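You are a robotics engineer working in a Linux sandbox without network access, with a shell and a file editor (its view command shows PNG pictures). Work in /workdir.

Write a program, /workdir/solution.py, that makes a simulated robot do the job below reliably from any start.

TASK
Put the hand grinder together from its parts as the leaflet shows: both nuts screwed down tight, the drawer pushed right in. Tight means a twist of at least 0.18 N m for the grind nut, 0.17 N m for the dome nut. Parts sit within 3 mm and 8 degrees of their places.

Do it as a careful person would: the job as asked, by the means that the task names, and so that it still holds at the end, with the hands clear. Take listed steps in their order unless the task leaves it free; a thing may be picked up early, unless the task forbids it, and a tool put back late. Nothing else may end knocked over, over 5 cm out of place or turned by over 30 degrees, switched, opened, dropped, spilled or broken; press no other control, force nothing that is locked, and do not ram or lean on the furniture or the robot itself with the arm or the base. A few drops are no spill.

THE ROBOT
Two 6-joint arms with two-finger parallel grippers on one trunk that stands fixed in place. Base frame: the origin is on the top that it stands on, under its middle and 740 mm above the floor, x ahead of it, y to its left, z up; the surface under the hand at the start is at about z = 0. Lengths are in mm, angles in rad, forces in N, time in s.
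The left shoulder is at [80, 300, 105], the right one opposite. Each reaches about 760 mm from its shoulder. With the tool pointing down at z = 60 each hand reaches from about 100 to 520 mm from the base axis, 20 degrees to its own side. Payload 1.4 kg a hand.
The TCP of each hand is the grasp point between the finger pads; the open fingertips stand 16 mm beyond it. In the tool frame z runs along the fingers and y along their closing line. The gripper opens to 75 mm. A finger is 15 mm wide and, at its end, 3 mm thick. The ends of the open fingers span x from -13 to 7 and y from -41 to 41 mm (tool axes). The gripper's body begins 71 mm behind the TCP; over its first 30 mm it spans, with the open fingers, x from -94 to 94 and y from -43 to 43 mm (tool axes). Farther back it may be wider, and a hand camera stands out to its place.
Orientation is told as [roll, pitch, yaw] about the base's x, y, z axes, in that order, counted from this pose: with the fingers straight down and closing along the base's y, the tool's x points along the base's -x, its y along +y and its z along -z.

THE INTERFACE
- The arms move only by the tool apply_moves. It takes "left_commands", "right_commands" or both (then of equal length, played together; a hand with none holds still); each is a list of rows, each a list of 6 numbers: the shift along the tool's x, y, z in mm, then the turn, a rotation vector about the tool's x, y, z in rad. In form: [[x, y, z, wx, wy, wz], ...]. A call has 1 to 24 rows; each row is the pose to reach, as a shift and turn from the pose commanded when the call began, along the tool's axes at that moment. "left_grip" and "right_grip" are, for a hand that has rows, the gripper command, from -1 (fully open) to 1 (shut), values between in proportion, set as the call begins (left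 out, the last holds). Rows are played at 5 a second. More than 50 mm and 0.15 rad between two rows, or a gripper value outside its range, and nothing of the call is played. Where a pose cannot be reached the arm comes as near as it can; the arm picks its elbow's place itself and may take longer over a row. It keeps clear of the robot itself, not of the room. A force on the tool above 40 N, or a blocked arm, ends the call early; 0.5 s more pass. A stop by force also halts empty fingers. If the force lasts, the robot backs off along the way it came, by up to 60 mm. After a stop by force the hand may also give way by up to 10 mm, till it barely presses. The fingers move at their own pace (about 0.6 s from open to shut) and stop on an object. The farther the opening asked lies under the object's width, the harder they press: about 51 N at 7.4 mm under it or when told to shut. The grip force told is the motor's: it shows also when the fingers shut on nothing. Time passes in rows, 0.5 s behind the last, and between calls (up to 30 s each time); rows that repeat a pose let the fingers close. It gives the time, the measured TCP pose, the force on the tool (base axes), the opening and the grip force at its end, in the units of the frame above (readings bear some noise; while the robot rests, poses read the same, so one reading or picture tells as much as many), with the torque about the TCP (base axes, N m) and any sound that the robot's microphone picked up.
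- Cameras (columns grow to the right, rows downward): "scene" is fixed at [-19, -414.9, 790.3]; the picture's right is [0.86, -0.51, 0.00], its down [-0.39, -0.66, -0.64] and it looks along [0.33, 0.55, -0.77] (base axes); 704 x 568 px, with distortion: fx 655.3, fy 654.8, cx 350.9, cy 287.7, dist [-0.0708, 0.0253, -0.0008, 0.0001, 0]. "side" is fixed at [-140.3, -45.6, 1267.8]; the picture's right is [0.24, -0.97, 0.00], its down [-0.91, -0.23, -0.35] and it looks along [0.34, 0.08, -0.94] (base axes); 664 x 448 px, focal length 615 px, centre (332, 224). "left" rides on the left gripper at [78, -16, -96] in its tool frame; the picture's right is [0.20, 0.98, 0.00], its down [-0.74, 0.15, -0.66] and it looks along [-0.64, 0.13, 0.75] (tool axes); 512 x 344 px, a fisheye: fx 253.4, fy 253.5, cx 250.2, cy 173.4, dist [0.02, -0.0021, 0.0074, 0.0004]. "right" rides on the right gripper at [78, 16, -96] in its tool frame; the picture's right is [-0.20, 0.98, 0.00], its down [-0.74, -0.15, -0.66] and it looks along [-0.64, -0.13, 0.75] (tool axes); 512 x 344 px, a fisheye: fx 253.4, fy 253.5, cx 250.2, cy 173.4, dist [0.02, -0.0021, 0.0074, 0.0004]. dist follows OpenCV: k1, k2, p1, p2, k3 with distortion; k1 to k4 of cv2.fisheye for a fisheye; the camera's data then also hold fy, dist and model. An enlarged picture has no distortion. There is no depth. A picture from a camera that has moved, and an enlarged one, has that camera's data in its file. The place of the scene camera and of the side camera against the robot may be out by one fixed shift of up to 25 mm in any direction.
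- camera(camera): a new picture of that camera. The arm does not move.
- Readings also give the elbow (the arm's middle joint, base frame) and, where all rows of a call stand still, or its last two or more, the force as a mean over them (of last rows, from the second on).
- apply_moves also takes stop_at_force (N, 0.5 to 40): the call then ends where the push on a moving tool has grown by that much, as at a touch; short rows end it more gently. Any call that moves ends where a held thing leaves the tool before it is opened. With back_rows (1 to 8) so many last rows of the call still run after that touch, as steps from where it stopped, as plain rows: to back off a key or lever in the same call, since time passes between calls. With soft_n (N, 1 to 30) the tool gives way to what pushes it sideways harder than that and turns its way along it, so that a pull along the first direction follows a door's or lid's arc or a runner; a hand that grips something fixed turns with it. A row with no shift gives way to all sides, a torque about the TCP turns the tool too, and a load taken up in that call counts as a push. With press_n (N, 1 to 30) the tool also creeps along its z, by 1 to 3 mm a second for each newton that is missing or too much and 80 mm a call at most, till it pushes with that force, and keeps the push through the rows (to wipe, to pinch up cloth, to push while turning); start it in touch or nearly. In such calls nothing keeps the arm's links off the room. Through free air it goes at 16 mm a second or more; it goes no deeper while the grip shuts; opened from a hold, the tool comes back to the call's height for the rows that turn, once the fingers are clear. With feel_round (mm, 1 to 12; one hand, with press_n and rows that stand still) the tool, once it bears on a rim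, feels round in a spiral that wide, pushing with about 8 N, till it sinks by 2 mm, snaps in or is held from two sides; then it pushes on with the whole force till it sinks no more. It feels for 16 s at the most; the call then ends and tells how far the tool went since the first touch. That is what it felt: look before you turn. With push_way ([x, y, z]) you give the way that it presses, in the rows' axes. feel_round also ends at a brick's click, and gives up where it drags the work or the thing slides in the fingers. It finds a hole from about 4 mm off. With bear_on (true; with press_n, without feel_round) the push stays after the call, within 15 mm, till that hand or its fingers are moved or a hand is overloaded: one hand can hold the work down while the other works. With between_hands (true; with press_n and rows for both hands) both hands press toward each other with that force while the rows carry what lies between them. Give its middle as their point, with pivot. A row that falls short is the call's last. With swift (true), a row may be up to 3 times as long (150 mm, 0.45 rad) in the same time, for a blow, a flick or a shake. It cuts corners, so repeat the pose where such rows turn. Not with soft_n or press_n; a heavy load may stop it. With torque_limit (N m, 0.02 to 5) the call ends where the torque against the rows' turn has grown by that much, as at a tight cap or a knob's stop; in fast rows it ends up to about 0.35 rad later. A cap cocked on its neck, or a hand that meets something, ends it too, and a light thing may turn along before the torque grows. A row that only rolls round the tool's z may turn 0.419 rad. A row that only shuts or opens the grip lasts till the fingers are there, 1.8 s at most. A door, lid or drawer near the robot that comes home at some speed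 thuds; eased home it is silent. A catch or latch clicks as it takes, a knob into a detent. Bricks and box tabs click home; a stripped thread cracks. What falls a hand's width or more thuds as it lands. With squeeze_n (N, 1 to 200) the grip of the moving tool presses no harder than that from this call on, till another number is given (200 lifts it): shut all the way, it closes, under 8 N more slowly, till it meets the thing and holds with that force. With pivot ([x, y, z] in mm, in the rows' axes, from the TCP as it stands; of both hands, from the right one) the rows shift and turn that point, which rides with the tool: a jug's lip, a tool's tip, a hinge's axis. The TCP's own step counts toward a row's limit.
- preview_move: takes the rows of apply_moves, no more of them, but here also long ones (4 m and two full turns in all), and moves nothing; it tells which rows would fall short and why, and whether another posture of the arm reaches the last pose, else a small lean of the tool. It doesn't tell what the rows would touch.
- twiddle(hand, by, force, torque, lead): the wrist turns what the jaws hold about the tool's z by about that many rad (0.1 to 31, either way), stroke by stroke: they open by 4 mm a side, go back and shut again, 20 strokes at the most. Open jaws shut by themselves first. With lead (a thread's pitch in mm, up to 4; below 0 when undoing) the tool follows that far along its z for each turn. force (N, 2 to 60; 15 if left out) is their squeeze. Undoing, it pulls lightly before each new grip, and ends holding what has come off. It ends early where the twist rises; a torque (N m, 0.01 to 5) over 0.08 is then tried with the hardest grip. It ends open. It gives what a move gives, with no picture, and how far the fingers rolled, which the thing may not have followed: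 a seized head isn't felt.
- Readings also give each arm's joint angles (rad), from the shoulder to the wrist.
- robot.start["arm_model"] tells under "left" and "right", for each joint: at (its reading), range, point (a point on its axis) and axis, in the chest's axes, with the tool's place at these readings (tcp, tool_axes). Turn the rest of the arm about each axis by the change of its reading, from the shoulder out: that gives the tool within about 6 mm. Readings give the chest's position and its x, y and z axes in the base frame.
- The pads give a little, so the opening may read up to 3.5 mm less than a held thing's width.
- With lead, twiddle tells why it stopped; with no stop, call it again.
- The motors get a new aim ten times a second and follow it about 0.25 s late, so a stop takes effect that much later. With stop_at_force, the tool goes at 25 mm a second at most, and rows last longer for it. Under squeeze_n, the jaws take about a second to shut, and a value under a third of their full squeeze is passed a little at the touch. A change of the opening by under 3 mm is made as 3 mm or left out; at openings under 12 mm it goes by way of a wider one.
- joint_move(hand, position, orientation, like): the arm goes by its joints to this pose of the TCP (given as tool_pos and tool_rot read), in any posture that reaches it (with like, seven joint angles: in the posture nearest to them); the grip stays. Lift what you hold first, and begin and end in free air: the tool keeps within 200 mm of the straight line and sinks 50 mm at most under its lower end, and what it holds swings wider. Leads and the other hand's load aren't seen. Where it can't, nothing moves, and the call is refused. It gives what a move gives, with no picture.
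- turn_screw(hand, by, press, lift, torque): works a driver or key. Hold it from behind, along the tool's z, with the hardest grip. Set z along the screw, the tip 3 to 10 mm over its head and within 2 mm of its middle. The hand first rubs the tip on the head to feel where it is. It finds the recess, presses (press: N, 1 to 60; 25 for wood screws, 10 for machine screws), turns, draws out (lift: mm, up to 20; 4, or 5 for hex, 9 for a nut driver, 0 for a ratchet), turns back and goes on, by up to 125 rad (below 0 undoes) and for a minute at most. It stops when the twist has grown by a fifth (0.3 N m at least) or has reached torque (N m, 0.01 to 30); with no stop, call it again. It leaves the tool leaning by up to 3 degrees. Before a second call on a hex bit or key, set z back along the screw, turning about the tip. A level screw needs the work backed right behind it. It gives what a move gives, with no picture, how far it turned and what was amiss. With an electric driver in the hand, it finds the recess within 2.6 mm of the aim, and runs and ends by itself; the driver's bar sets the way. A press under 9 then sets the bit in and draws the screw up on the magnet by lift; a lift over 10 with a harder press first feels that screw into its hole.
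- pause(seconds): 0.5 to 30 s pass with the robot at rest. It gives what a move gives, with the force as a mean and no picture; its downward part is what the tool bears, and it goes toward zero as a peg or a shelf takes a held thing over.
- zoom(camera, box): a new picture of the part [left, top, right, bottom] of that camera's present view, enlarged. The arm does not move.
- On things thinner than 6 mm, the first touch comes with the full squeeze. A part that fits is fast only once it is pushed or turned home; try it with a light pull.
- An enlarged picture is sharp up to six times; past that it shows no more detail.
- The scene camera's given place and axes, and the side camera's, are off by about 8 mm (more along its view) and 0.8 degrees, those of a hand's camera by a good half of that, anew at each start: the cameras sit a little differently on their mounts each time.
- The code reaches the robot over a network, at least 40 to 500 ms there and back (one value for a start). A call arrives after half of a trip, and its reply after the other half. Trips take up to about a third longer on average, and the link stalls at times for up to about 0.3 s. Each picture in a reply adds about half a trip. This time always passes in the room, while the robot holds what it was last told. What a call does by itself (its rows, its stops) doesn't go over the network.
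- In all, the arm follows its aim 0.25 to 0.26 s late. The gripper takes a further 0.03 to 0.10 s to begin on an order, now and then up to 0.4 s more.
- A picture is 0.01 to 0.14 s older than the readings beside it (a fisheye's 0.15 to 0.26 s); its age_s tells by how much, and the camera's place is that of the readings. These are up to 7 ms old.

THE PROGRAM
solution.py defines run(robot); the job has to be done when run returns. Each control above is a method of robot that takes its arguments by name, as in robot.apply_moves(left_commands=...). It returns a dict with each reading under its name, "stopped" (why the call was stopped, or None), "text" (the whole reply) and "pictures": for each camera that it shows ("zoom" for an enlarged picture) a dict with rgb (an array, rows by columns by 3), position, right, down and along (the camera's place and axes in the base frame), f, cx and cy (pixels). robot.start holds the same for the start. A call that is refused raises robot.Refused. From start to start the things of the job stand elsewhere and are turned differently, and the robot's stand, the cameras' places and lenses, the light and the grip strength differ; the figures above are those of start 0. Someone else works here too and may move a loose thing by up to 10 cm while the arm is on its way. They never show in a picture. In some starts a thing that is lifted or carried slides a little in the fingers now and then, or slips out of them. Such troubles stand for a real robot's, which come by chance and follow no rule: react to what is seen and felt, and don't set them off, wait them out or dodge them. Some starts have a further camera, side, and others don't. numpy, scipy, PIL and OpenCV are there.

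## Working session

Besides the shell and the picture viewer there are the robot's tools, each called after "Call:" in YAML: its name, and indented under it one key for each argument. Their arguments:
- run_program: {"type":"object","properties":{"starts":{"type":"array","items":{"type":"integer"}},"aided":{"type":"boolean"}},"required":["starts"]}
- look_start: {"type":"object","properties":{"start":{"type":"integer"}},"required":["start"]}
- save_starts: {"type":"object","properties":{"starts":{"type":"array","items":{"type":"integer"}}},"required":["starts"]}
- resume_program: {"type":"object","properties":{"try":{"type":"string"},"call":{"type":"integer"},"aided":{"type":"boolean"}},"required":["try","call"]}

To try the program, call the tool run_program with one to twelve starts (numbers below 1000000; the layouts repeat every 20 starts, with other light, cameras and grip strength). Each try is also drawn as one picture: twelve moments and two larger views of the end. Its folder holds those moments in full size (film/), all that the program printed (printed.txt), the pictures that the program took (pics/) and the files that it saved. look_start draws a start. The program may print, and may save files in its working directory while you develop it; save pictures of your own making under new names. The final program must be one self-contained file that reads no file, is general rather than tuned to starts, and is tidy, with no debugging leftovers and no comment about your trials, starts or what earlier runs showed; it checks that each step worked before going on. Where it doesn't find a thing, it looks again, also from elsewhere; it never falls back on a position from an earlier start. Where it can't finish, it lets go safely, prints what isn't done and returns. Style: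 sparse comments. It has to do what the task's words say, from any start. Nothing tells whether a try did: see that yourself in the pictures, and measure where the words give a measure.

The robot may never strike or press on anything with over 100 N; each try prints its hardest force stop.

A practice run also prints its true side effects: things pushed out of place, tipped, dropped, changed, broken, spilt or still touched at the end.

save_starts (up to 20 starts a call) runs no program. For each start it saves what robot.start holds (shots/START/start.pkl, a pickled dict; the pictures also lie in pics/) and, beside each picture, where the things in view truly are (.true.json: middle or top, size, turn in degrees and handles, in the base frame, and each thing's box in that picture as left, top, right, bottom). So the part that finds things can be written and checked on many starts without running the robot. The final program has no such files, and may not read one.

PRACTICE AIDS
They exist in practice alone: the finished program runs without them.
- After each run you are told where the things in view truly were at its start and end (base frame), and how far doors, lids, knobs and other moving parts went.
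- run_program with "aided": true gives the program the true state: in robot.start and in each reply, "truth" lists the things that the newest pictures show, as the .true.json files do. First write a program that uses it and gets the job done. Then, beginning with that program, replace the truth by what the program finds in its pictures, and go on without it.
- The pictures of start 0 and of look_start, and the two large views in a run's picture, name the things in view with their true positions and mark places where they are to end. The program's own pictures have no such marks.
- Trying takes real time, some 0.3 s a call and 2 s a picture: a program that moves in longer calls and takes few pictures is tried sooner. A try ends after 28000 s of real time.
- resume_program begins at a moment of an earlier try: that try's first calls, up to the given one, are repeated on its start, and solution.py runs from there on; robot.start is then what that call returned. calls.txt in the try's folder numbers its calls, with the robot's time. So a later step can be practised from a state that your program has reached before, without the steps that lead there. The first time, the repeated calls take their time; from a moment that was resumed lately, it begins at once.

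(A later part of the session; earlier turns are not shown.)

```bash
cd /workdir; cat dev/kin.py dev/arm.py dev/aid.py
```

```text
import numpy as np
from scipy.spatial.transform import Rotation as Rot
def rx(a): c,s=np.cos(a),np.sin(a); return np.array([[1,0,0],[0,c,-s],[0,s,c]])
def ry(a): c,s=np.cos(a),np.sin(a); return np.array([[c,0,s],[0,1,0],[-s,0,c]])
def rz(a): c,s=np.cos(a),np.sin(a); return np.array([[c,-s,0],[s,c,0],[0,0,1]])
DOWN=np.diag([-1.,1,-1])
def pose(R,p):
    T=np.eye(4);T[:3,:3]=R;T[:3,3]=p;return T
def inv(T): return pose(T[:3,:3].T,-T[:3,:3].T@T[:3,3])
def rotvec(R): return Rot.from_matrix(R).as_rotvec()
def rotm(v): return Rot.from_rotvec(v).as_matrix()
def read_pose(r,h):
    a=r[h+'_tool_rot']; return pose(rz(a[2])@ry(a[1])@rx(a[0])@DOWN,r[h+'_tool_pos'])
def rpy(R): return Rot.from_matrix(R@DOWN).as_euler('xyz')
SIDE={'left':1,'right':-1}
LO=np.array([-2.5,-1.53589,0.03491,-1.53589,-1.53589,-2.05949]);HI=np.array([2.5,2.05949,3.05433,1.53589,1.53589,2.05949])
L1,L2,A2,L3,TCP=264.,np.hypot(60,245),np.arctan2(60,245),74.06,np.array([44.,0,166.3])
def fk(h,q):
    R0=rz(q[0]);th=q[1]+q[2]+q[3];f=q[1]+q[2]-A2
    W=np.array([20+L1*np.sin(q[1])+L2*np.sin(f)+L3*np.sin(th),0,105+L1*np.cos(q[1])+L2*np.cos(f)+L3*np.cos(th)])
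    R=R0@ry(th)@rx(q[4])@rz(q[5])
    return pose(R,np.array([60,300*SIDE[h],0])+R0@W+R@TCP)
def ik(h,T):
    R=T[:3,:3];W=T[:3,3]-R@TCP-np.array([60,300*SIDE[h],0])
    a0=np.arctan2(W[1],W[0]);M=rz(-a0)@R
    b=np.arcsin(np.clip(-M[1,2],-1,1));th=np.arctan2(M[0,2],M[2,2])%(2*np.pi);c=np.arctan2(M[1,0],M[1,1])
    u=np.hypot(W[0],W[1])-20-L3*np.sin(th);v=W[2]-105-L3*np.cos(th)
    k=(u*u+v*v-L1*L1-L2*L2)/(2*L1*L2)
    if abs(k)>1: return None
    e=np.arccos(k);q1=np.arctan2(u,v)-np.arctan2(L2*np.sin(e),L1+L2*np.cos(e))
    return np.array([a0,q1,e+A2,th-q1-e-A2,b,c])
def margin(h,T):
    q=ik(h,T)
    return -9 if q is None else min((q-LO).min(),(HI-q).min())
def read_q(r,h):
    q=r[h+'_joint angles'];s=-SIDE[h]
    return np.array([s*q[0],q[1],q[3],q[4],s*(q[5]-np.pi/2),s*q[6]])
def tool(p,yaw,tilt=0.,lat=0.):
    "yaw: azimuth of the direction away from the camera; tilt>0 swings fingers to that direction"
    return pose(rz(yaw)@ry(-tilt)@rx(lat)@DOWN,p)
if __name__=='__main__':
    import pickle
    np.set_printoptions(precision=3,suppress=True)
    for i in (0,10):
        s=pickle.load(open(f'../shots/{i}/start.pkl','rb'))
        for h in SIDE:
            T=read_pose(s,h);print(ik(h,T),read_q(s,h),(fk(h,read_q(s,h))-T)[:3,3])
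    for r in (200,250,300,350,400,450,500,550):
        out=[]
        for z in (30,100,150,195,230,280):
            ok=[t for t in range(-60,121) if margin('left',tool([60+r,300,z],0,np.radians(t)))>0.02]
            out.append((ok[0],ok[-1]) if ok else None)
        print(r,out)
from kin import *
import pickle
np.set_printoptions(precision=3,suppress=True,linewidth=200)
class Arm:
    def __init__(s,robot,h):
        s.robot,s.h=robot,h;s.r=robot.start;s.cmd=s.T.copy()
    @property
    def T(s): return read_pose(s.r,s.h)
    def home(s):
        T=s.T;p=T[:3,3]+[0,0,10];y=rpy(T[:3,:3])[2]
        s.r=s.robot.joint_move(hand=s.h,position=list(p),orientation=[0,0,y]);s.cmd=tool(p,y)
    def sync(s):
        T=s.T;s.r=s.robot.joint_move(hand=s.h,position=list(T[:3,3]),orientation=list(rpy(T[:3,:3])));s.cmd=T
    def play(s,Ts,grip=None,**kw):
        for i in range(0,len(Ts),24):
            ch=Ts[i:i+24];rows=[]
            for T in ch:
                D=inv(s.cmd)@T;rows.append([float(x) for x in list(D[:3,3])+list(rotvec(D[:3,:3]))])
            a={s.h+'_commands':rows}
            if grip is not None: a[s.h+'_grip']=grip
            s.r=s.robot.apply_moves(**a,**kw);s.cmd=ch[-1]
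            ex=[l for l in s.r['text'].split('\n') if not l.startswith(('t:','left_','right_','chest','left joints','right joints','stops so far','stopped'))]
            if s.r['stopped'] or ex: print('   !!',s.r['stopped'],ex)
            if s.r['stopped']:
                if 'now the measured' in s.r['stopped']: s.cmd=s.T.copy()
                else: s.sync()
                return False
        return True
    def goj(s,T,step=40,**kw):
        q0,q1=ik(s.h,s.cmd),ik(s.h,T)
        assert margin(s.h,T)>0,(q1,)
        for n in range(1,200):
            Ts=[s.cmd]+[fk(s.h,q0+(q1-q0)*(k+1)/n) for k in range(n)]
            D=[inv(a)@b for a,b in zip(Ts,Ts[1:])]
            if all(np.linalg.norm(d[:3,3])<step and np.linalg.norm(rotvec(d[:3,:3]))<.14 for d in D): break
        return s.play(Ts[1:],**kw)
    def gol(s,T,step=20,hold=0,**kw):
        A=s.cmd;w=rotvec(A[:3,:3].T@T[:3,:3]);d=T[:3,3]-A[:3,3]
        n=int(max(np.linalg.norm(d)/step,np.linalg.norm(w)/.12))+1
        return s.play([pose(A[:3,:3]@rotm(w*(k+1)/n),A[:3,3]+d*(k+1)/n) for k in range(n)]+[T]*hold,**kw)
    def err(s):
        T=s.T;return T[:3,3]-s.cmd[:3,3],np.degrees(rotvec(T[:3,:3]@s.cmd[:3,:3].T))
    def show(s,tag=''):
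        r=s.r;h=s.h
        print(tag,'t',r['t'],'pos',np.array(r[h+'_tool_pos']),'err',*[e.round(1) for e in s.err()],'F',r[h+'_ft_force'],'Tq',r[h+'_wrist_torque'],'w',r[h+'_width'],r[h+'_grip_force'])
from arm import *
NAMES=dict(body='hand grinder body',cone='cone burr',ring='ring burr',hopper='copper hopper',lock='lock ring',crank='hand grinder crank',drawer='hand grinder drawer',nut='grind nut',dome='dome nut')
def tr(a,n,fresh=False):
    if fresh or not any(o['name']==NAMES[n] for o in a.r.get('truth',[])):
        a.r=dict(a.r,truth=a.robot.camera(camera='side')['truth'])
        if not any(o['name']==NAMES[n] for o in a.r['truth']): a.r=dict(a.r,truth=a.robot.camera(camera='scene')['truth'])
    for o in a.r['truth']:
        if o['name']==NAMES[n]: return o
def C(a,n,fresh=False): return np.array(tr(a,n,fresh)['centre'])
def st(a,n,fresh=False):
    o=tr(a,n,fresh);return (n,o['centre'],o['yaw'],o['tilt']) if o else (n,None)
def azim(h,p): return np.arctan2(p[1]-300*SIDE[h],p[0]-60)
def grip_of(w): return float(np.clip(1-2*w/75,-1,1))
def shift(a,d,**kw):
    T=a.cmd.copy();T[:3,3]+=d;return a.gol(T,**kw)
def settle(a,p,n=2):
    for _ in range(n): shift(a,np.array(p)-a.T[:3,3],hold=2)
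def zoom_at(robot,cam,p,half=60):
    P=robot.start['pictures'][cam] if 'pictures' in robot.start and cam in robot.start['pictures'] else zoom_at.c[cam]
    d=np.array(p)-P['position'];z=d@P['along'];u=P['cx']+P['f']*(d@P['right'])/z;v=P['cy']+P['f']*(d@P['down'])/z
    return robot.zoom(camera=cam,box=[int(u-half),int(v-half*.75),int(u+half),int(v+half*.75)])
zoom_at.c=pickle.load(open('/workdir/shots/5/start.pkl','rb'))['pictures']
CAMT={h:None for h in SIDE}
def cam_in_tool(h):
    s=pickle.load(open('/workdir/shots/5/start.pkl','rb'));P=s['pictures'][h]
    return inv(read_pose(s,h))@pose(np.array([P['right'],P['down'],P['along']]).T,P['position'])
CAMT={h:cam_in_tool(h) for h in SIDE}
def hand_px(a,p):
    c=(inv(a.T@CAMT[a.h])@np.r_[p,1])[:3];th=np.arctan2(np.hypot(c[0],c[1]),c[2]);th*=1+.02*th**2-.0021*th**4+.0074*th**6
    return np.array([250.2,173.4])+253.4*th*c[:2]/np.hypot(c[0],c[1]),np.linalg.norm(c)
def hzoom(a,p,rad):
    (u,v),d=hand_px(a,p);k=253*rad/d
    box=[int(max(0,u-k)),int(max(0,v-k)),int(min(512,u+k)),int(min(344,v+k))]
    if box[2]-box[0]<10 or box[3]-box[1]<10: print('out of view');return None
    return a.robot.zoom(camera=a.h,box=box)
```

```bash
cd /workdir; cat dev/vis.py dev/models.py
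```

```text
from kin import *
import cv2

def unit(v):
    return v / (np.linalg.norm(v, axis=-1, keepdims=True) + 1e-12)

def apply(T, points):
    return np.asarray(points, float) @ T[:3, :3].T + T[:3, 3]

class Turned:
    """A solid of revolution from its (radius, height) outline."""

    def __init__(self, outline, frame=np.eye(4)):
        outline = np.array(outline, float)
        self.back, self.low = inv(frame), outline[:, 1].min() - 1
        cells = np.round((outline - [0, self.low]) * 4).astype(np.int32)
        raster = np.zeros((cells[:, 1].max() + 6, cells[:, 0].max() + 6), np.uint8)
        self.raster = cv2.erode(cv2.fillPoly(raster, [cells], 1), np.ones((3, 3), np.uint8))
        a = np.arange(48) * 2 * np.pi / 48
        r, z = outline.T[:, :, None]
        self.grid = apply(frame, np.dstack([r * np.cos(a), r * np.sin(a), z + 0 * a]))

    def holds(self, points):
        p = apply(self.back, points)
        col = np.minimum(np.hypot(p[..., 0], p[..., 1]) * 4 + .5, self.raster.shape[1] - 1).astype(int)
        row = np.clip((p[..., 2] - self.low) * 4 + .5, 0, self.raster.shape[0] - 1).astype(int)
        return self.raster[row, col] > 0


class Loft:
    """A solid through rectangles (x0, x1, y0, y1, z) of rising z."""

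    def __init__(self, *rows):
        self.rows = np.array(rows, float)
        grid = self.rows[:, [[1, 3, 4], [0, 3, 4], [0, 2, 4], [1, 2, 4]]]
        self.grid = np.vstack([0 * grid[:1] + grid[0].mean(0), grid, 0 * grid[:1] + grid[-1].mean(0)])

    def holds(self, points):
        x, y, z = np.moveaxis(points, -1, 0)
        levels = self.rows[:, 4]
        x0, x1, y0, y1 = (np.interp(z, levels, side) if np.ptp(side) else side[0] for side in self.rows.T[:4])
        return (x > x0 + .3) & (x < x1 - .3) & (y > y0 + .3) & (y < y1 - .3) & (z > levels[0] + .3) & (z < levels[-1] - .3)


def turned(outline, at=(0, 0, 0), R=np.eye(3)):
    return Turned(outline, pose(R, at))


def block(x0, x1, y0, y1, z0, z1):
    return Loft((x0, x1, y0, y1, z0), (x0, x1, y0, y1, z1))


def grid_edges(v):
    """Rows of start, end and the normals of the two faces that meet there."""
    nxt, up = np.roll(v, -1, 1), np.roll(v, -1, 0)
    normal = unit(np.cross(np.roll(up, -1, 1) - v, up - nxt))
    rings = np.dstack([v, nxt, normal, np.roll(normal, 1, 0)])
    sides = np.dstack([v, up, normal, np.roll(normal, 1, 1)])
    e = np.vstack([rings.reshape(-1, 12), sides.reshape(-1, 12)])
    keep = (np.linalg.norm(e[:, :3] - e[:, 3:6], axis=1) > .05) & (np.abs(e[:, 6:9] - e[:, 9:]).max(1) > 1e-4)
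    return e[keep & (np.linalg.norm(e[:, 6:9], axis=1) > .5) & (np.linalg.norm(e[:, 9:], axis=1) > .5)]


class Shape:
    def __init__(self, pieces, spacing=1.5):
        self.pieces = pieces
        e = np.vstack([grid_edges(p.grid) for p in pieces])
        length = np.linalg.norm(e[:, 3:6] - e[:, :3], axis=1)
        count = np.ceil(length / spacing + .0137).astype(int)
        t = np.concatenate([(np.arange(n) + .5) / n for n in count])[:, None]
        e = np.repeat(e, count, 0)
        self.point = e[:, :3] * (1 - t) + e[:, 3:6] * t
        self.along = unit(e[:, 3:6] - e[:, :3])
        self.n1, self.n2 = e[:, 6:9], e[:, 9:]
        self.weight = np.repeat(length / count / spacing, count)
        self.sharp = (self.n1 * self.n2).sum(1) < .8
        self.middle = (self.point.min(0) + self.point.max(0)) / 2
        self.radius = np.linalg.norm(self.point - self.middle, axis=1).max()

    def holds(self, points):
        return np.any([p.holds(points) for p in self.pieces], 0)

    def seen_edges(self, eye):
        """Indices of the edge samples that show from `eye` (own frame), and which are outline."""
        ray = unit(eye - self.point)
        f1, f2 = (ray * self.n1).sum(1) > 0, (ray * self.n2).sum(1) > 0
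        idx = np.flatnonzero((f1 != f2) | (self.sharp & f1))
        steps = np.cumsum(np.linspace(.6, 3, int(self.radius * .9) + 4))
        idx = idx[~self.holds(self.point[idx, None] + ray[idx, None] * steps[:, None]).any(1)]
        return idx, f1[idx] != f2[idx]

def camera_pose(pic):
    u, _, vt = np.linalg.svd(np.array([pic["right"], pic["down"], pic["along"]], float).T)
    return pose(u @ vt, pic["position"])

def to_pixels(pic, c):
    """Points in a camera's axes to pixels of its picture."""
    k = pic.get("dist")
    if pic.get("model") == "fisheye":
        r = np.hypot(c[..., 0], c[..., 1]) + 1e-9
        t = np.arctan2(r, c[..., 2])
        xy = c[..., :2] * (t * (1 + k[0] * t**2 + k[1] * t**4 + k[2] * t**6 + k[3] * t**8) / r)[..., None]
    else:
        xy = c[..., :2] / np.maximum(c[..., 2:], 1e-3)
        if k is not None:
            x, y = np.clip(xy[..., 0], -1.2, 1.2), np.clip(xy[..., 1], -1.2, 1.2)
            r2 = x * x + y * y
            g = 1 + k[0] * r2 + k[1] * r2**2 + k[4] * r2**3
            xy = np.stack([x * g + 2 * k[2] * x * y + k[3] * (r2 + 2 * x * x), y * g + k[2] * (r2 + 2 * y * y) + 2 * k[3] * x * y], -1)
    return xy * [pic["f"], pic.get("fy", pic["f"])] + [pic["cx"], pic["cy"]]

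class View:
    """An upright pinhole cut-out of a picture, aimed at a point."""
    def __init__(self, pic, target, reach, size=256, cam=None):
        cam = camera_pose(pic) if cam is None else cam
        d = np.asarray(target, float) - cam[:3, 3]
        z = unit(d)
        x = unit(np.cross(cam[:3, 1], z)) * -1
        self.T = pose(np.c_[x, np.cross(z, x), z], cam[:3, 3])
        self.size, self.mid = size, (size - 1) / 2
        self.f = size / 2 * np.linalg.norm(d) / reach
        self.scale = size / 2 / reach
        g = (np.arange(size) - self.mid) / self.f
        rays = np.dstack([*np.meshgrid(g, g), np.ones((size, size))]) @ (cam[:3, :3].T @ self.T[:3, :3]).T
        uv = (to_pixels(pic, rays) - .5).astype(np.float32)
        rgb = pic["rgb"]
        coarse = np.linalg.norm(uv[size // 2, size // 2 + 1] - uv[size // 2, size // 2])
        if coarse > 1.2:
            rgb = cv2.GaussianBlur(rgb, (0, 0), .45 * coarse)
        self.rgb = cv2.remap(rgb, uv[..., 0], uv[..., 1], cv2.INTER_CUBIC, borderMode=cv2.BORDER_REPLICATE)
        self.valid = (uv > 2).all(-1) & (uv[..., 0] < rgb.shape[1] - 3) & (uv[..., 1] < rgb.shape[0] - 3)
        self.tone = np.log(self.rgb.astype(np.float32) + 20)
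        self.tone += (self.tone - self.tone.mean(2, keepdims=True)) * 1.5
        self.cache = {}

    def project(self, points):
        c = apply(inv(self.T), points)
        return c[..., :2] / np.maximum(c[..., 2:], 1) * self.f + self.mid

    def gradient(self, blur):
        if blur not in self.cache:
            smooth = cv2.GaussianBlur(self.tone, (0, 0), blur)
            self.cache[blur] = [cv2.Sobel(smooth, -1, *d, scale=blur / 8) for d in ((1, 0), (0, 1))]
        return self.cache[blur]

    def shows(self, uv):
        i = np.round(uv).astype(int)
        inside = ((i >= 0) & (i < self.size)).all(-1)
        i = np.clip(i, 0, self.size - 1)
        return inside & self.valid[i[..., 1], i[..., 0]]

    def samples(self, shape, T):
        """Visible edge samples: indices, pixels, picture normals, weights."""
        idx, rim = shape.seen_edges(apply(inv(T), self.T[:3, 3]))
        p = apply(T, shape.point[idx])
        uv = self.project(p)
        step = self.project(p + shape.along[idx] @ T[:3, :3].T * .1) - uv
        weight = shape.weight[idx] * np.minimum(np.linalg.norm(step, axis=1) * 10 / self.scale, 1) * np.where(rim, 1, .5)
        return idx, uv, unit(step)[:, ::-1] * [1, -1], weight

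    def edge_peaks(self, uv, normal, span, blur):
        """Offsets and strengths of the picture's edges along each normal."""
        gx, gy = self.gradient(blur)
        d = np.arange(-span, span + 1)
        tangent = normal[:, ::-1] * [1, -1]
        at = uv[:, None] + normal[:, None] * d[:, None]
        sx = sy = 0
        for k in (-2, 0, 2):
            m = (at + tangent[:, None] * k).astype(np.float32)
            sx = sx + cv2.remap(gx, m[..., 0], m[..., 1], cv2.INTER_LINEAR) / 3
            sy = sy + cv2.remap(gy, m[..., 0], m[..., 1], cv2.INTER_LINEAR) / 3
        across, along = (np.linalg.norm(sx * v[:, 0, None, None] + sy * v[:, 1, None, None], axis=2) for v in (normal, tangent))
        a, b, c = across[:, :-2], across[:, 1:-1], across[:, 2:]
        peak = (b > a) & (b >= c) & self.shows(at[:, 1:-1])
        offset = d[1:-1] + np.where(peak, (a - c) / (2 * (a - 2 * b + c) - 1e-9), 0)
        e = np.maximum(b - 1.5 * along[:, 1:-1], 0) ** 2
        return offset, peak * e / (e + EDGE**2)
EDGE=.03

def nudge(T, centre, step):
    R = rotm(step[3:])
    return pose(R, centre - R @ centre + step[:3]) @ T

def fit(shape, T, views, up=None, up_sd=.03, height=None, height_sd=3, place_sd=15, spreads=(5, 2.5, 1.2), extra=None):
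    """Slide a shape onto the edges in the views. Returns its pose and the share of edges found."""
    start = apply(T, shape.middle)
    for spread in spreads:
        rows = []
        for view in views:
            idx, uv, normal, weight = view.samples(shape, T)
            ok = view.shows(uv)
            if ok.sum() > 5:
                peaks = view.edge_peaks(uv[ok], normal[ok], int(2.5 * spread) + 2, 1.6 if spread > 3 else 1.1)
                rows.append((view, shape.point[idx[ok]], uv[ok], normal[ok], weight[ok], *peaks))
        if not rows:
            return T, 0.
        for sigma in np.geomspace(spread, max(spread / 2, .7), 6):
            centre = apply(T, shape.middle)
            H = np.diag([place_sd**-2] * 3 + [4.] * 3)
            g = np.r_[(start - centre) / place_sd**2, 0, 0, 0]
            found = total = 0
            for view, points, uv, normal, weight, offset, strength in rows:
                p = apply(T, points)
                c = apply(inv(view.T), p)
                gap = offset - ((view.project(p) - uv) * normal).sum(1)[:, None]
                share = strength * np.exp(-gap**2 / (2 * sigma**2))
                mass = share.sum(1) + .15
                move = np.c_[normal, -(normal * c[:, :2]).sum(1) / c[:, 2]] * (view.f / c[:, 2:]) @ view.T[:3, :3].T
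                J = np.c_[move, np.cross(p - centre, move)]
                w = weight / mass / sigma**2 * .3
                H += J.T @ (J * (w * share.sum(1))[:, None])
                g += J.T @ (w * (share * gap).sum(1))
                found += weight @ (strength * np.exp(-gap**2 / 2)).max(1)
                total += weight.sum()
            if up is not None:
                axis = T[:3, 2]
                H[3:, 3:] += (np.eye(3) - np.outer(axis, axis)) / up_sd**2
                g[3:] += np.cross(axis, up) / up_sd**2
            if height is not None:
                H[2, 2] += height_sd**-2
                g[2] += (height - centre[2]) / height_sd**2
            T = nudge(T, centre, np.linalg.solve(H, g) * 1.3)
    if extra is not None: extra.update(rows=rows,H=H)
    return T, found / total

def match(shape, T, view, span=None, blur=1.3):
    """Shift a shape across the view to where most of its edges are found."""
    if "bins" not in view.cache:
        gx, gy = view.gradient(blur)
        maps = []
        for a in np.arange(8) * np.pi / 8:
            c, s = np.float32(np.cos(a)), np.float32(np.sin(a))
            e = np.maximum(np.linalg.norm(gx * c + gy * s, axis=2) - 1.2 * np.linalg.norm(gy * c - gx * s, axis=2), 0) ** 2
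            e = (e / (e + EDGE**2) * view.valid).astype(np.float32)
            maps.append(np.pad(e - .6 * cv2.blur(e, (15, 15)), view.size))
        view.cache["bins"] = maps
    span = view.size // 2 if span is None else min(int(span * view.scale), view.size // 2)
    _, uv, normal, weight = view.samples(shape, T)
    keep = (np.abs(uv - view.mid) < view.size * .99).all(1)
    bins = np.round(np.arctan2(normal[:, 1], normal[:, 0]) * 8 / np.pi).astype(int) % 8
    corner = np.round(uv).astype(int) + view.size - span
    score = np.zeros((2 * span + 1,) * 2, np.float32)
    for b, (u, v), w in zip(bins[keep], corner[keep], weight[keep]):
        cv2.scaleAdd(view.cache["bins"][b][v:v + 2 * span + 1, u:u + 2 * span + 1], float(w), score, score)
    _, best, _, at = cv2.minMaxLoc(score)
    c = apply(inv(view.T), apply(T, shape.middle))
    new = unit(np.r_[c[:2] / c[2] + (np.array(at) - span) / view.f, 1]) @ view.T[:3, :3].T
    old = unit(c) @ view.T[:3, :3].T
    return nudge(T, view.T[:3, 3], np.r_[0, 0, 0, np.cross(old, new)]), best / weight.sum()

def draw(view, items, k=1.5):
    im = cv2.resize(view.rgb, None, fx=k, fy=k, interpolation=cv2.INTER_CUBIC)
    for shape, T in items:
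        _, uv, n, w = view.samples(shape, T)
        for u, v in uv:
            cv2.circle(im, (int(((u + .5) * k - .5) * 16), int(((v + .5) * k - .5) * 16)), 8, (0, 255, 255), -1, cv2.LINE_AA, 4)
    return im
from vis import *
def tube(ri,ro,h,ci,co,z=0):
    return [(ri+ci,z),(ro-co,z),(ro,z+co),(ro,z+h-co),(ro-co,z+h),(ri+ci,z+h),(ri,z+h-ci),(ri,z+ci)]
def cone(ri=4.27,c=1.,r0=14.8,r1=15.,z1=10.2,r2=9.27,h=22): return Shape([turned([(ri+c,0),(r0,0),(r1,z1),(r2,h),(ri+c,h),(ri,h-c),(ri,c)])])
def ring(ri=15.2,ro=22,h=20,ci=1.2,co=1.2): return Shape([turned(tube(ri,ro,h,ci,co))],2)
def lock(ri=4.33,ro=10,h=10,ci=.8,co=.8): return Shape([turned(tube(ri,ro,h,ci,co))])
def nut(ri=4.27,ro=15.,h=10,ci=.85,co=.85): return Shape([turned(tube(ri,ro,h,ci,co))])
def dome(ro=12.1,z1=12.3,rd=11.46,z2=11.7,h=20,e=1.):
    a=np.linspace(0,np.pi/2,8)
    return Shape([turned([(5,0),(ro-.8,0),(ro,.8),(ro,z1)]+[(rd*max(np.cos(t),0)**e,z2+(h-z2)*np.sin(t)) for t in a]+[(0,13),(4.2,13),(4.2,.8)])])
def hopper(r0=28.3,z0=12.1,r1=32.1,z1=15.5,ro=43.6,zr=37.8,zt=38.2,ri=40.5,rb=23.7,zb=15.5,bw=4.83,b0=32.45,b1=36.65,hr=10,h0=30.6,h=52,hi=5.3):
    return Shape([turned([(rb,0),(r0,0),(r0,z0),(r1,z1),(ro,zr),(ro,zt),(ri,zt),(rb,zb)]),block(-40,40,-bw,bw,b0,b1),turned(tube(hi,hr,h-h0,.7,.9,h0))],2.5)
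def crank(hr=11.4,hh=11.8,hi=4.07,aw=5.8,a0=.57,a1=3.3,ax=91.5,kx=84,r0=5,r1=6.8,z1=12,r2=11.56,z2=21.7,r3=11.9,z3=28.5,r4=10.8,z4=32.1,h=36):
    return Shape([turned(tube(hi,hr,hh,.6,.8)),block(9,ax,-aw,aw,a0,a1),turned([(0,3),(r0,3),(r1,z1),(r2,z2),(r3,z3),(r4,z4),(5,h-.5),(0,h)],(kx,0,0))],2)
def drawer(w=29.1,l=88.4,h=32.9,t=3.5,fw=36,ft=7.2,fh=40.3,kz=21.5,kr=8.7,k0=11.8,k1=21,sr=4,fl=4):
    k=rx(np.pi/2)
    return Shape([block(-w,-w+t,0,l,0,h),block(w-t,w,0,l,0,h),block(-w,w,l-t,l,0,h),block(-w,w,0,l,0,fl),block(-fw,fw,-ft,0,0,fh),
      turned([(0,0),(sr,0),(sr,k0),(kr,k0+1.1),(kr,k1-1.1),(kr-1,k1),(0,k1)],(0,-ft,kz),k)],3)
def body(b0=3,bw=63,bb=63,bf=56,bh=14,w=52,wb=52,wf=52,ow=30.3,t0=50,t1=63.5,tw=56.7,tb=56.7,tf=52,sx=44,sb=42.3,sf=42.3,sr=3,ro=29,ri=22.5,rh=71.7,sh=166,r=3.9):
    s=[turned([(0,t1-1),(sr,t1-1),(sr,t1+.6),(0,t1+1.1)],(x*sx,y,0)) for x in (-1,1) for y in (-sf,sb)]
    return Shape([block(-bw,bw,-bf,bb,b0,bh),block(-w,-ow,-wf,wb,bh-.1,t0+.1),block(ow,w,-wf,wb,bh-.1,t0+.1),block(-w,w,wb-10,wb,bh-.1,t0+.1),block(-tw,tw,-tf,tb,t0,t1),
      turned([(ri,t1-.1),(ro,t1-.1),(ro,rh-1.2),(ro-1.2,rh),(ri+1.2,rh),(ri,rh-1.2)]),turned([(0,60),(r,60),(r,sh-1),(r-1,sh),(0,sh)])]+s,4)
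MAKE=dict(cone=cone,ring=ring,lock=lock,nut=nut,dome=dome,hopper=hopper,crank=crank,drawer=drawer,body=body)
def fingers(w,upto=4):
    rows=[(-62,7.8,3.2,28,-63),(-59.8,7.6,3.2,22.7,-47.3),(-28,7.3,.8,7.45,-10.6),(-4.6,7,0,2.8,16)][-upto:]
    return Shape([Loft(*[(a,b,*sorted((s*(w/2+y),s*(w/2+t))),z) for a,b,y,t,z in rows]) for s in (-1,1)],2)
```

```bash
cd /workdir; cat dev/ex.py dev/f2.py dev/c0.py dev/v1.py dev/mont.py; cat solution.py; ls shots/5 shots/5/pics; python3 -c "
import json;d=json.load(open('shots/5/pics/'+sorted(__import__('os').listdir('shots/5/pics'))[-1]));print(json.dumps(d)[:1800])"
```

```text
from aid import *
ERR=dict(left=(np.radians([.67,.23,-.18,-3.41,1.25,-.79]),np.array([16.4,1.1,-3.7])),right=(np.radians([.07,.79,-.53,-.58,-.86,-.17]),np.array([5,2.5,-1.6])))
def true_of(h,T):
    W=fk(h,ik(h,T)+ERR[h][0]);W[:3,3]-=ERR[h][1];return W
def cmd_of(h,W):
    W=W.copy();W[:3,3]+=ERR[h][1];return fk(h,ik(h,W)-ERR[h][0])
def up(T,d): T=T.copy();T[:3,3]+=[0,0,d] if np.isscalar(d) else d;return T
def about(p,a): return pose(rz(a),p-rz(a)@p)
def grasp(p,yaw,tilt,out=2.):
    "tool pose whose lowest finger corner is at height p[2], `out` mm inward of the axis"
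    T=tool([0,0,0],yaw,tilt);T[:3,3]=np.array(p)-T[:3,:3]@[7,0,16]-out*np.array([np.cos(yaw),np.sin(yaw),0]);return T
def arms(robot,cmds=None):
    A={h:Arm(robot,h) for h in SIDE}
    if cmds:
        for h,c in pickle.load(open(cmds,'rb')).items(): A[h].cmd=c
    return A['left'],A['right']
def save(L,R,name): pickle.dump({a.h:a.cmd for a in(L,R)},open('/workdir/dev/'+name,'wb'))
def reach(a,W,n=2,**kw):
    T=cmd_of(a.h,W);a.gol(T,hold=1,**kw)
    for _ in range(n):
        e=T[:3,3]-a.T[:3,3]
        if np.abs(e).max()<1: break
        shift(a,e*.8,hold=1)
def travel(a,W,z=215,**kw):
    T=cmd_of(a.h,W)
    if a.cmd[2,3]<z-5:
        U=up(a.cmd,z-a.cmd[2,3])
        while margin(a.h,U)<.02: U=up(U,-10)
        a.gol(U,step=40,**kw)
    while margin(a.h,up(T,max(0,z-T[2,3])))<.03 and z>T[2,3]: z-=10
    a.goj(up(T,max(0,z-T[2,3])),**kw);a.gol(T,step=40)
def pick(a,n,p,yaw,tilt,w,sq=25,out=2.):
    G=grasp(p,yaw,tilt,out);travel(a,up(G,40),grip=grip_of(w));reach(a,up(G,6));reach(a,G)
    a.gol(a.cmd,hold=7,grip=1,squeeze_n=sq);a.show('gripped '+n);print(st(a,n));W=true_of(a.h,a.T)
    shift(a,[0,0,40]);print(st(a,n));return W
def servo(a,n,p,k=4):
    for i in range(k):
        e=np.array(p)-C(a,n)
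        if np.abs(e[:2]).max()<.8 and abs(e[2])<2.5: break
        shift(a,.7*e,hold=2)
    print('servo',st(a,n))
def down(a,n,d,step=3,parts=1,**kw):
    for i in range(parts):
        ok=shift(a,[0,0,-d/parts],step=step,hold=1,**kw);a.show('down');print('    ',st(a,n))
def release(a,w=60,back=60):
    a.gol(a.cmd,hold=5,grip=grip_of(w));T=a.cmd.copy();T[:3,3]-=T[:3,2]*back;a.gol(T)
B5=np.array([380.5,20.7,0])
def shaft(a):
    o=tr(a,'body');y=np.radians(o['yaw']);return np.array([*(np.array(o['centre'][:2])+3.3*np.array([np.sin(y),-np.cos(y)])),0])
def arc(a,B,z,y0,y1,t,out=2.,step=.13,**kw):
    n=int(abs(y1-y0)/step)+1
    return a.play([cmd_of(a.h,grasp([*B[:2],z],y,t,out)) for y in np.linspace(y0,y1,n+1)[1:]],**kw)
def tail(a): return [l for l in a.r['text'].split('\n') if not l.startswith(('t:','left_','right_','chest','left joints','right joints','stops so far'))]
from aid import *
from models import *
sh=fingers(75);sh.weight=sh.weight*(sh.point[:,2]>-46)
for h in SIDE:
  out=[]
  for i in range(20):
    s=pickle.load(open(f'../shots/{i}/start.pkl','rb'));P=s['pictures'][h];M=inv(read_pose(s,h))@camera_pose(P)
    v=View(P,[0,0,-12],75,260,cam=M);best=(0,)
    for dz in(-6,0,6):
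        T,_=match(sh,pose(np.eye(3),[0,0,dz]),v,12);T[:3,3]=apply(T,[0,0,0]);T[:3,:3]=np.eye(3)
        T,sc=fit(sh,T,[v],up=[0,0,1],up_sd=.004,place_sd=5)
        if sc>best[0]: best=(sc,T)
    sc,T=best
    out.append(np.r_[sc,T[:3,3],np.degrees(rotvec(T[:3,:3])),M[:3,3]])
  out=np.array(out);print(out[:8].round(1));print(h,out.mean(0),out.std(0))
from v1 import *
from scipy.optimize import least_squares
F=pickle.load(open('fit1.pkl','rb'))
CAL=dict(left=pose(rotm(np.radians([-.3,.2,-.1])),[-1,-1.8,-6.7]),right=pose(rotm(np.radians([.2,0,.4])),[3.4,-1,-.6]))
for h in SIDE:
    D=[]
    for i,T in F.items():
        n,hh,cmd,r=log[i]
        if hh!=h or i in(27,29,32,30): continue
        cam=camera_pose(r['pictures']['zoom']);Tr=cam@inv(CAMT[h]);sh=MAKE[n]()
        D.append((n,ik(h,Tr),inv(CAL[h])@inv(Tr)@T,truepose(P[n],sh),sh.middle,cam))
    def res(x):
        out=[]
        for n,q,rel,Tt,mid,cam in D:
            W=fk(h,q+x[:6])@rel;e=apply(W,mid)-apply(Tt,mid)-x[6:9]
            if n=='body': w=rotvec(W[:3,:3]@Tt[:3,:3].T)
            else: w=np.cross([0,0,1],W[:3,2])
            out.append(np.r_[e,np.degrees(w)*2])
        return np.array(out)
    for k in (6,9):
      s=least_squares(lambda x:np.r_[res(np.r_[x,[0]*(9-k)]).ravel(),x[:6]*20],np.zeros(k));x=np.r_[s.x,[0]*(9-k)]
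      print(h,np.degrees(x[:6]).round(2),x[6:].round(1),res(x).std(0))
    for d,r in zip(D,res(x)): print(d[0],d[1].round(2),r[:3].round(1),(r[3:]/2).round(1))
from aid import *
from models import *
from mont import mont
import inspect,time,sys
P,log=pickle.load(open('../runs/008_start5/log.pkl','rb'))
def truepose(o,shape):
    R=rz(np.radians(o['yaw']));return pose(R,np.array(o['centre'])-R@shape.middle)
if __name__=='__main__':
  ims=[];out={}
  for i,(n,h,cmd,r) in enumerate(log):
    if i in (14,15): continue
    sh=MAKE[n]();T=truepose(P[n],sh);c=apply(T,sh.middle)
    t0=time.time()
    v=View(r['pictures']['zoom'],c,sh.radius+16,160);T1,s0=match(sh,T,v,span=22)
    T1,s1=fit(sh,T1,[v],up=[0,0,1],up_sd=.08)
    v=View(r['pictures']['zoom'],apply(T1,sh.middle),sh.radius*1.1+2,320 if sh.radius>30 else 220)
    T1,s=fit(sh,T1,[v],up=[0,0,1],up_sd=.08)
    print(i,n,round(s0,2),round(s1,2),round(s,2),(apply(T1,sh.middle)-c).round(1),np.degrees(T1[:2,2]).round(1),round(time.time()-t0,2))
    ims.append(draw(v,[(sh,T1)],330/v.size));out[i]=T1
  mont(ims,'../pics/m.png',6);pickle.dump(out,open('fit1.pkl','wb'))
import sys
from PIL import Image, ImageDraw
def mont(files,out,cols=3,scale=1.0):
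    ims=[Image.open(f).convert('RGB') if isinstance(f,str) else Image.fromarray(f) for f in files]
    ims=[i.resize((int(i.width*scale),int(i.height*scale)),Image.LANCZOS) for i in ims]
    w=max(i.width for i in ims);h=max(i.height for i in ims)
    W=Image.new('RGB',(w*min(cols,len(ims)),h*((len(ims)+cols-1)//cols)))
    for j,(im,f) in enumerate(zip(ims,files)):
        ImageDraw.Draw(im).text((3,3),f.split('/')[-1][:-4] if isinstance(f,str) else str(j),fill=(0,255,0))
        W.paste(im,((j%cols)*w,(j//cols)*h))
    W.save(out)
if __name__=='__main__':
    mont(sys.argv[3:],'/workdir/pics/m.png',int(sys.argv[1]),float(sys.argv[2]))
import sys; sys.path.insert(0,'/workdir/dev')
from ex import *
def run(robot):
    L,R=arms(robot);L.home();R.home();B=B5;a=L;t=.75;az=azim(a.h,B)
    y=az+.85;G=grasp([*B[:2],105],y,t,out=0);U=G.copy();U[:3,3]-=G[:3,2]*60
    a.goj(tool([300,250,220],-.2,.6));a.goj(cmd_of(a.h,up(U,60)),grip=grip_of(40));reach(a,U);reach(a,G);print(st(a,'body'))
    a.gol(a.cmd,hold=7,grip=1,squeeze_n=200);a.show('g');P0=a.T[:3,3];C0=a.cmd
    for j in range(12):
        e=P0-a.T[:3,3];shift(a,[.7*e[0],.7*e[1],8],hold=1);print(-e.round(1),a.err()[0].round(1),a.err()[1].round(1),a.r['left_ft_force'],st(a,'body')[1:],tail(a))
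        if a.T[2,3]>P0[2]+10: break
    zoom_at(robot,'scene',B+[0,0,100],110)
    off=a.cmd[:3,3]-C0[:3,3]
    for j in range(4):
        a.play([up(cmd_of(a.h,grasp([*B[:2],105],yy,t,0)),off) for yy in np.linspace(y,y-.425,6)[1:]]);y-=.425
        print(a.err()[0].round(1),a.err()[1].round(1),a.r['left_ft_force'],a.r['left_wrist_torque'],st(a,'body')[1:],tail(a))
    a.gol(cmd_of(a.h,grasp([*B[:2],105],y,t,0)),step=4);print(st(a,'body'))
    release(a,40,70);print(st(a,'body'))
shots/5:
pics
start.pkl

shots/5/pics:
000_left.json
000_left.png
000_left.true.json
000_right.json
000_right.png
000_right.true.json
000_scene.json
000_scene.png
000_scene.true.json
000_side.json
000_side.png
000_side.true.json
{"time_s": 0.0, "things": [{"name": "hand grinder body", "centre": [384.0, 21.0, 93.0], "size": [126.0, 119.0, 166.0], "yaw": -85.0, "tilt": 0, "foot_top_z": [10.0, 176.0], "box": [282, 153, 377, 249]}, {"name": "cone burr", "centre": [331.0, 252.0, 21.0], "size": [29.0, 28.0, 22.0], "yaw": -78.0, "tilt": 0, "foot_top_z": [10.0, 32.0], "box": [197, 150, 215, 167]}, {"name": "ring burr", "centre": [249.0, 7.0, 20.0], "size": [44.0, 44.0, 20.0], "yaw": 43.0, "tilt": 0, "foot_top_z": [10.0, 30.0], "box": [280, 257, 306, 284]}, {"name": "copper hopper", "centre": [424.0, 227.0, 36.0], "size": [87.0, 87.0, 52.0], "yaw": -85.0, "tilt": 0, "foot_top_z": [10.0, 62.0], "box": [220, 95, 269, 141]}, {"name": "lock ring", "centre": [311.0, 120.0, 15.0], "size": [20.0, 20.0, 10.0], "yaw": 36.0, "tilt": 0, "foot_top_z": [10.0, 20.0], "box": [254, 201, 266, 213]}, {"name": "hand grinder crank", "centre": [313.0, -190.0, 28.0], "size": [108.0, 24.0, 36.0], "yaw": 81.0, "tilt": 0, "foot_top_z": [10.0, 46.0], "box": [386, 278, 437, 327]}, {"name": "hand grinder drawer", "centre": [431.0,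 -141.0, 31.0], "size": [72.0, 117.0, 41.0], "yaw": -85.0, "tilt": 0, "foot_top_z": [10.0, 51.0], "box": [394, 191, 454, 260]}, {"name": "grind nut", "centre": [255.0, -92.0, 15.0], "size": [30.0, 29.0, 10.0], "yaw": -85.0, "tilt": 0, "foot_top_z": [10.0, 20.0], "box": [335, 290, 353, 309]}, {"name": "dome nut", "centre": [228.0, -182.0, 20.0], "size": [24.0, 24.0, 20.0], "yaw": 118.0, "tilt": 0, "foot_top_z": [10.0, 30.0], "box": [372, 336, 387, 351]}, {"name": "green staff t-shirt", "centre": [349.0, 478.0, 40.0], "corners": [[252.0, 579.0, 13.0], [265.0, 357.0, 21.0], [447.0, 366.0, 3.0], [379.0, 601.0, 58.0]], "top_z": 130.0, "own_corners": [[426.0, 378.0, 2.0], [228.0, 478.0, 2.0], [236.0, 462.0, 19.
```

View /workdir/start0/pics/000_scene.png

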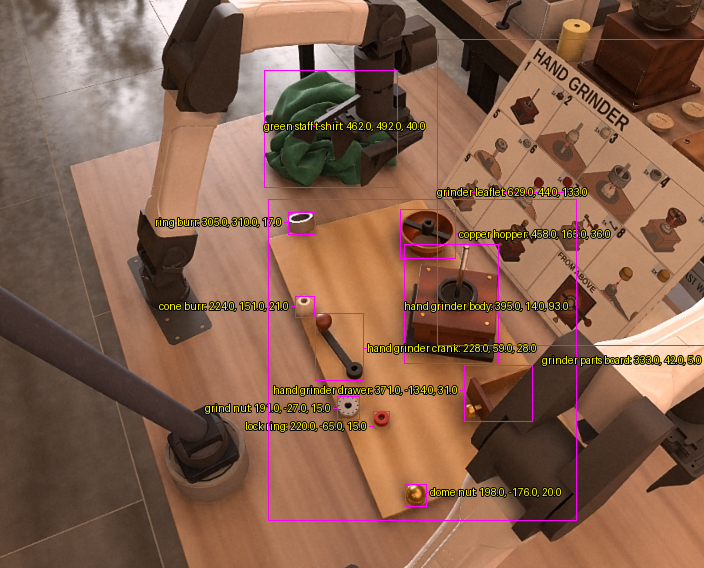

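```bash
cd /workdir; python3 dev/mont.py 5 0.55 $(for i in $(seq 0 19); do echo shots/$i/pics/000_scene.png; done); python3 - <<'E'
import pickle,numpy as np
for i in range(20):
    s=pickle.load(open(f'shots/{i}/start.pkl','rb'));P=s['pictures']
    print(i,list(P),np.round(P['scene']['position']),np.round(P['scene']['along'],2),round(P['scene']['f']),P['scene']['rgb'].shape[:2],np.round(P['side']['position']) if 'side' in P else None, np.round(s['chest position']))
E
```

```text
0 ['scene', 'right', 'left', 'side'] [ -19. -415.  790.] [ 0.33  0.55 -0.77] 655 (568, 704) [-140.  -46. 1268.] [  0.  -0. 105.]
1 ['scene', 'right', 'left', 'side'] [-399. -682.  844.] [ 0.61  0.59 -0.53] 709 (568, 704) [ 122. -165.  988.] [ -0.   0. 105.]
2 ['scene', 'right', 'left', 'side'] [828. 159. 752.] [-0.64 -0.22 -0.73] 658 (568, 704) [  45.  -59. 1018.] [  0.  -0. 105.]
3 ['scene', 'right', 'left', 'side'] [ 837. -278. 1153.] [-0.45  0.29 -0.85] 709 (568, 704) [  67. -183.  980.] [ -0.  -0. 105.]
4 ['scene', 'right', 'left', 'side'] [782. 108. 746.] [-0.62 -0.17 -0.76] 623 (568, 704) [-90. -15. 935.] [ -0.  -0. 105.]
5 ['scene', 'right', 'left', 'side'] [870.  84. 659.] [-0.74 -0.09 -0.66] 643 (568, 704) [ 159. -122.  954.] [ -0.   0. 105.]
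6 ['scene', 'right', 'left', 'side'] [-181.  376.  773.] [ 0.49 -0.49 -0.72] 709 (568, 704) [  17. -166.  962.] [  0.  -0. 105.]
7 ['scene', 'right', 'left', 'side'] [-127. -409.  770.] [ 0.42  0.56 -0.71] 657 (568, 704) [114. 111. 990.] [ -0.  -0. 105.]
8 ['scene', 'right', 'left', 'side'] [ -42. -315.  831.] [ 0.38  0.44 -0.81] 698 (568, 704) [ 402. -274. 1282.] [  0.   0. 105.]
9 ['scene', 'right', 'left', 'side'] [-214.  117.  870.] [ 0.5  -0.02 -0.86] 612 (568, 704) [ 193. -291. 1323.] [  0.  -0. 105.]
10 ['scene', 'right', 'left', 'side'] [-191. -209.  923.] [ 0.48  0.39 -0.79] 709 (568, 704) [-179.  185. 1375.] [ -0.  -0. 105.]
11 ['scene', 'right', 'left', 'side'] [ -84. -384.  792.] [ 0.38  0.52 -0.76] 632 (568, 704) [ -88.  214. 1258.] [  0.   0. 105.]
12 ['scene', 'right', 'left', 'side'] [ 886. -147.  672.] [-0.71  0.27 -0.65] 688 (568, 704) [ -484. -1009.  1114.] [  0.   0. 105.]
13 ['scene', 'right', 'left', 'side'] [-174. -310.  815.] [ 0.47  0.43 -0.77] 616 (568, 704) [ 386. -169.  953.] [  0.  -0. 105.]
14 ['scene', 'right', 'left', 'side'] [606. 217. 853.] [-0.4  -0.26 -0.88] 660 (568, 704) [121. -89. 991.] [ -0.  -0. 105.]
15 ['scene', 'right', 'left', 'side'] [-142. -459.  816.] [ 0.41  0.58 -0.7 ] 709 (568, 704) [  26.  108. 1051.] [  0.   0. 105.]
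16 ['scene', 'right', 'left', 'side'] [-190. -509. 1148.] [ 0.37  0.46 -0.81] 709 (568, 704) [ -58.   95. 1319.] [  0.   0. 105.]
17 ['scene', 'right', 'left', 'side'] [846. 167. 664.] [-0.69 -0.28 -0.66] 640 (568, 704) [ -80.   85. 1269.] [ -0.  -0. 105.]
18 ['scene', 'right', 'left', 'side'] [721. -19. 807.] [-0.56  0.06 -0.83] 616 (568, 704) [-87. 344. 807.] [  0.  -0. 105.]
19 ['scene', 'right', 'left', 'side'] [ 713. -134.  801.] [-0.52  0.22 -0.83] 554 (568, 704) [-23. -43. 917.] [  0.   0. 105.]
```

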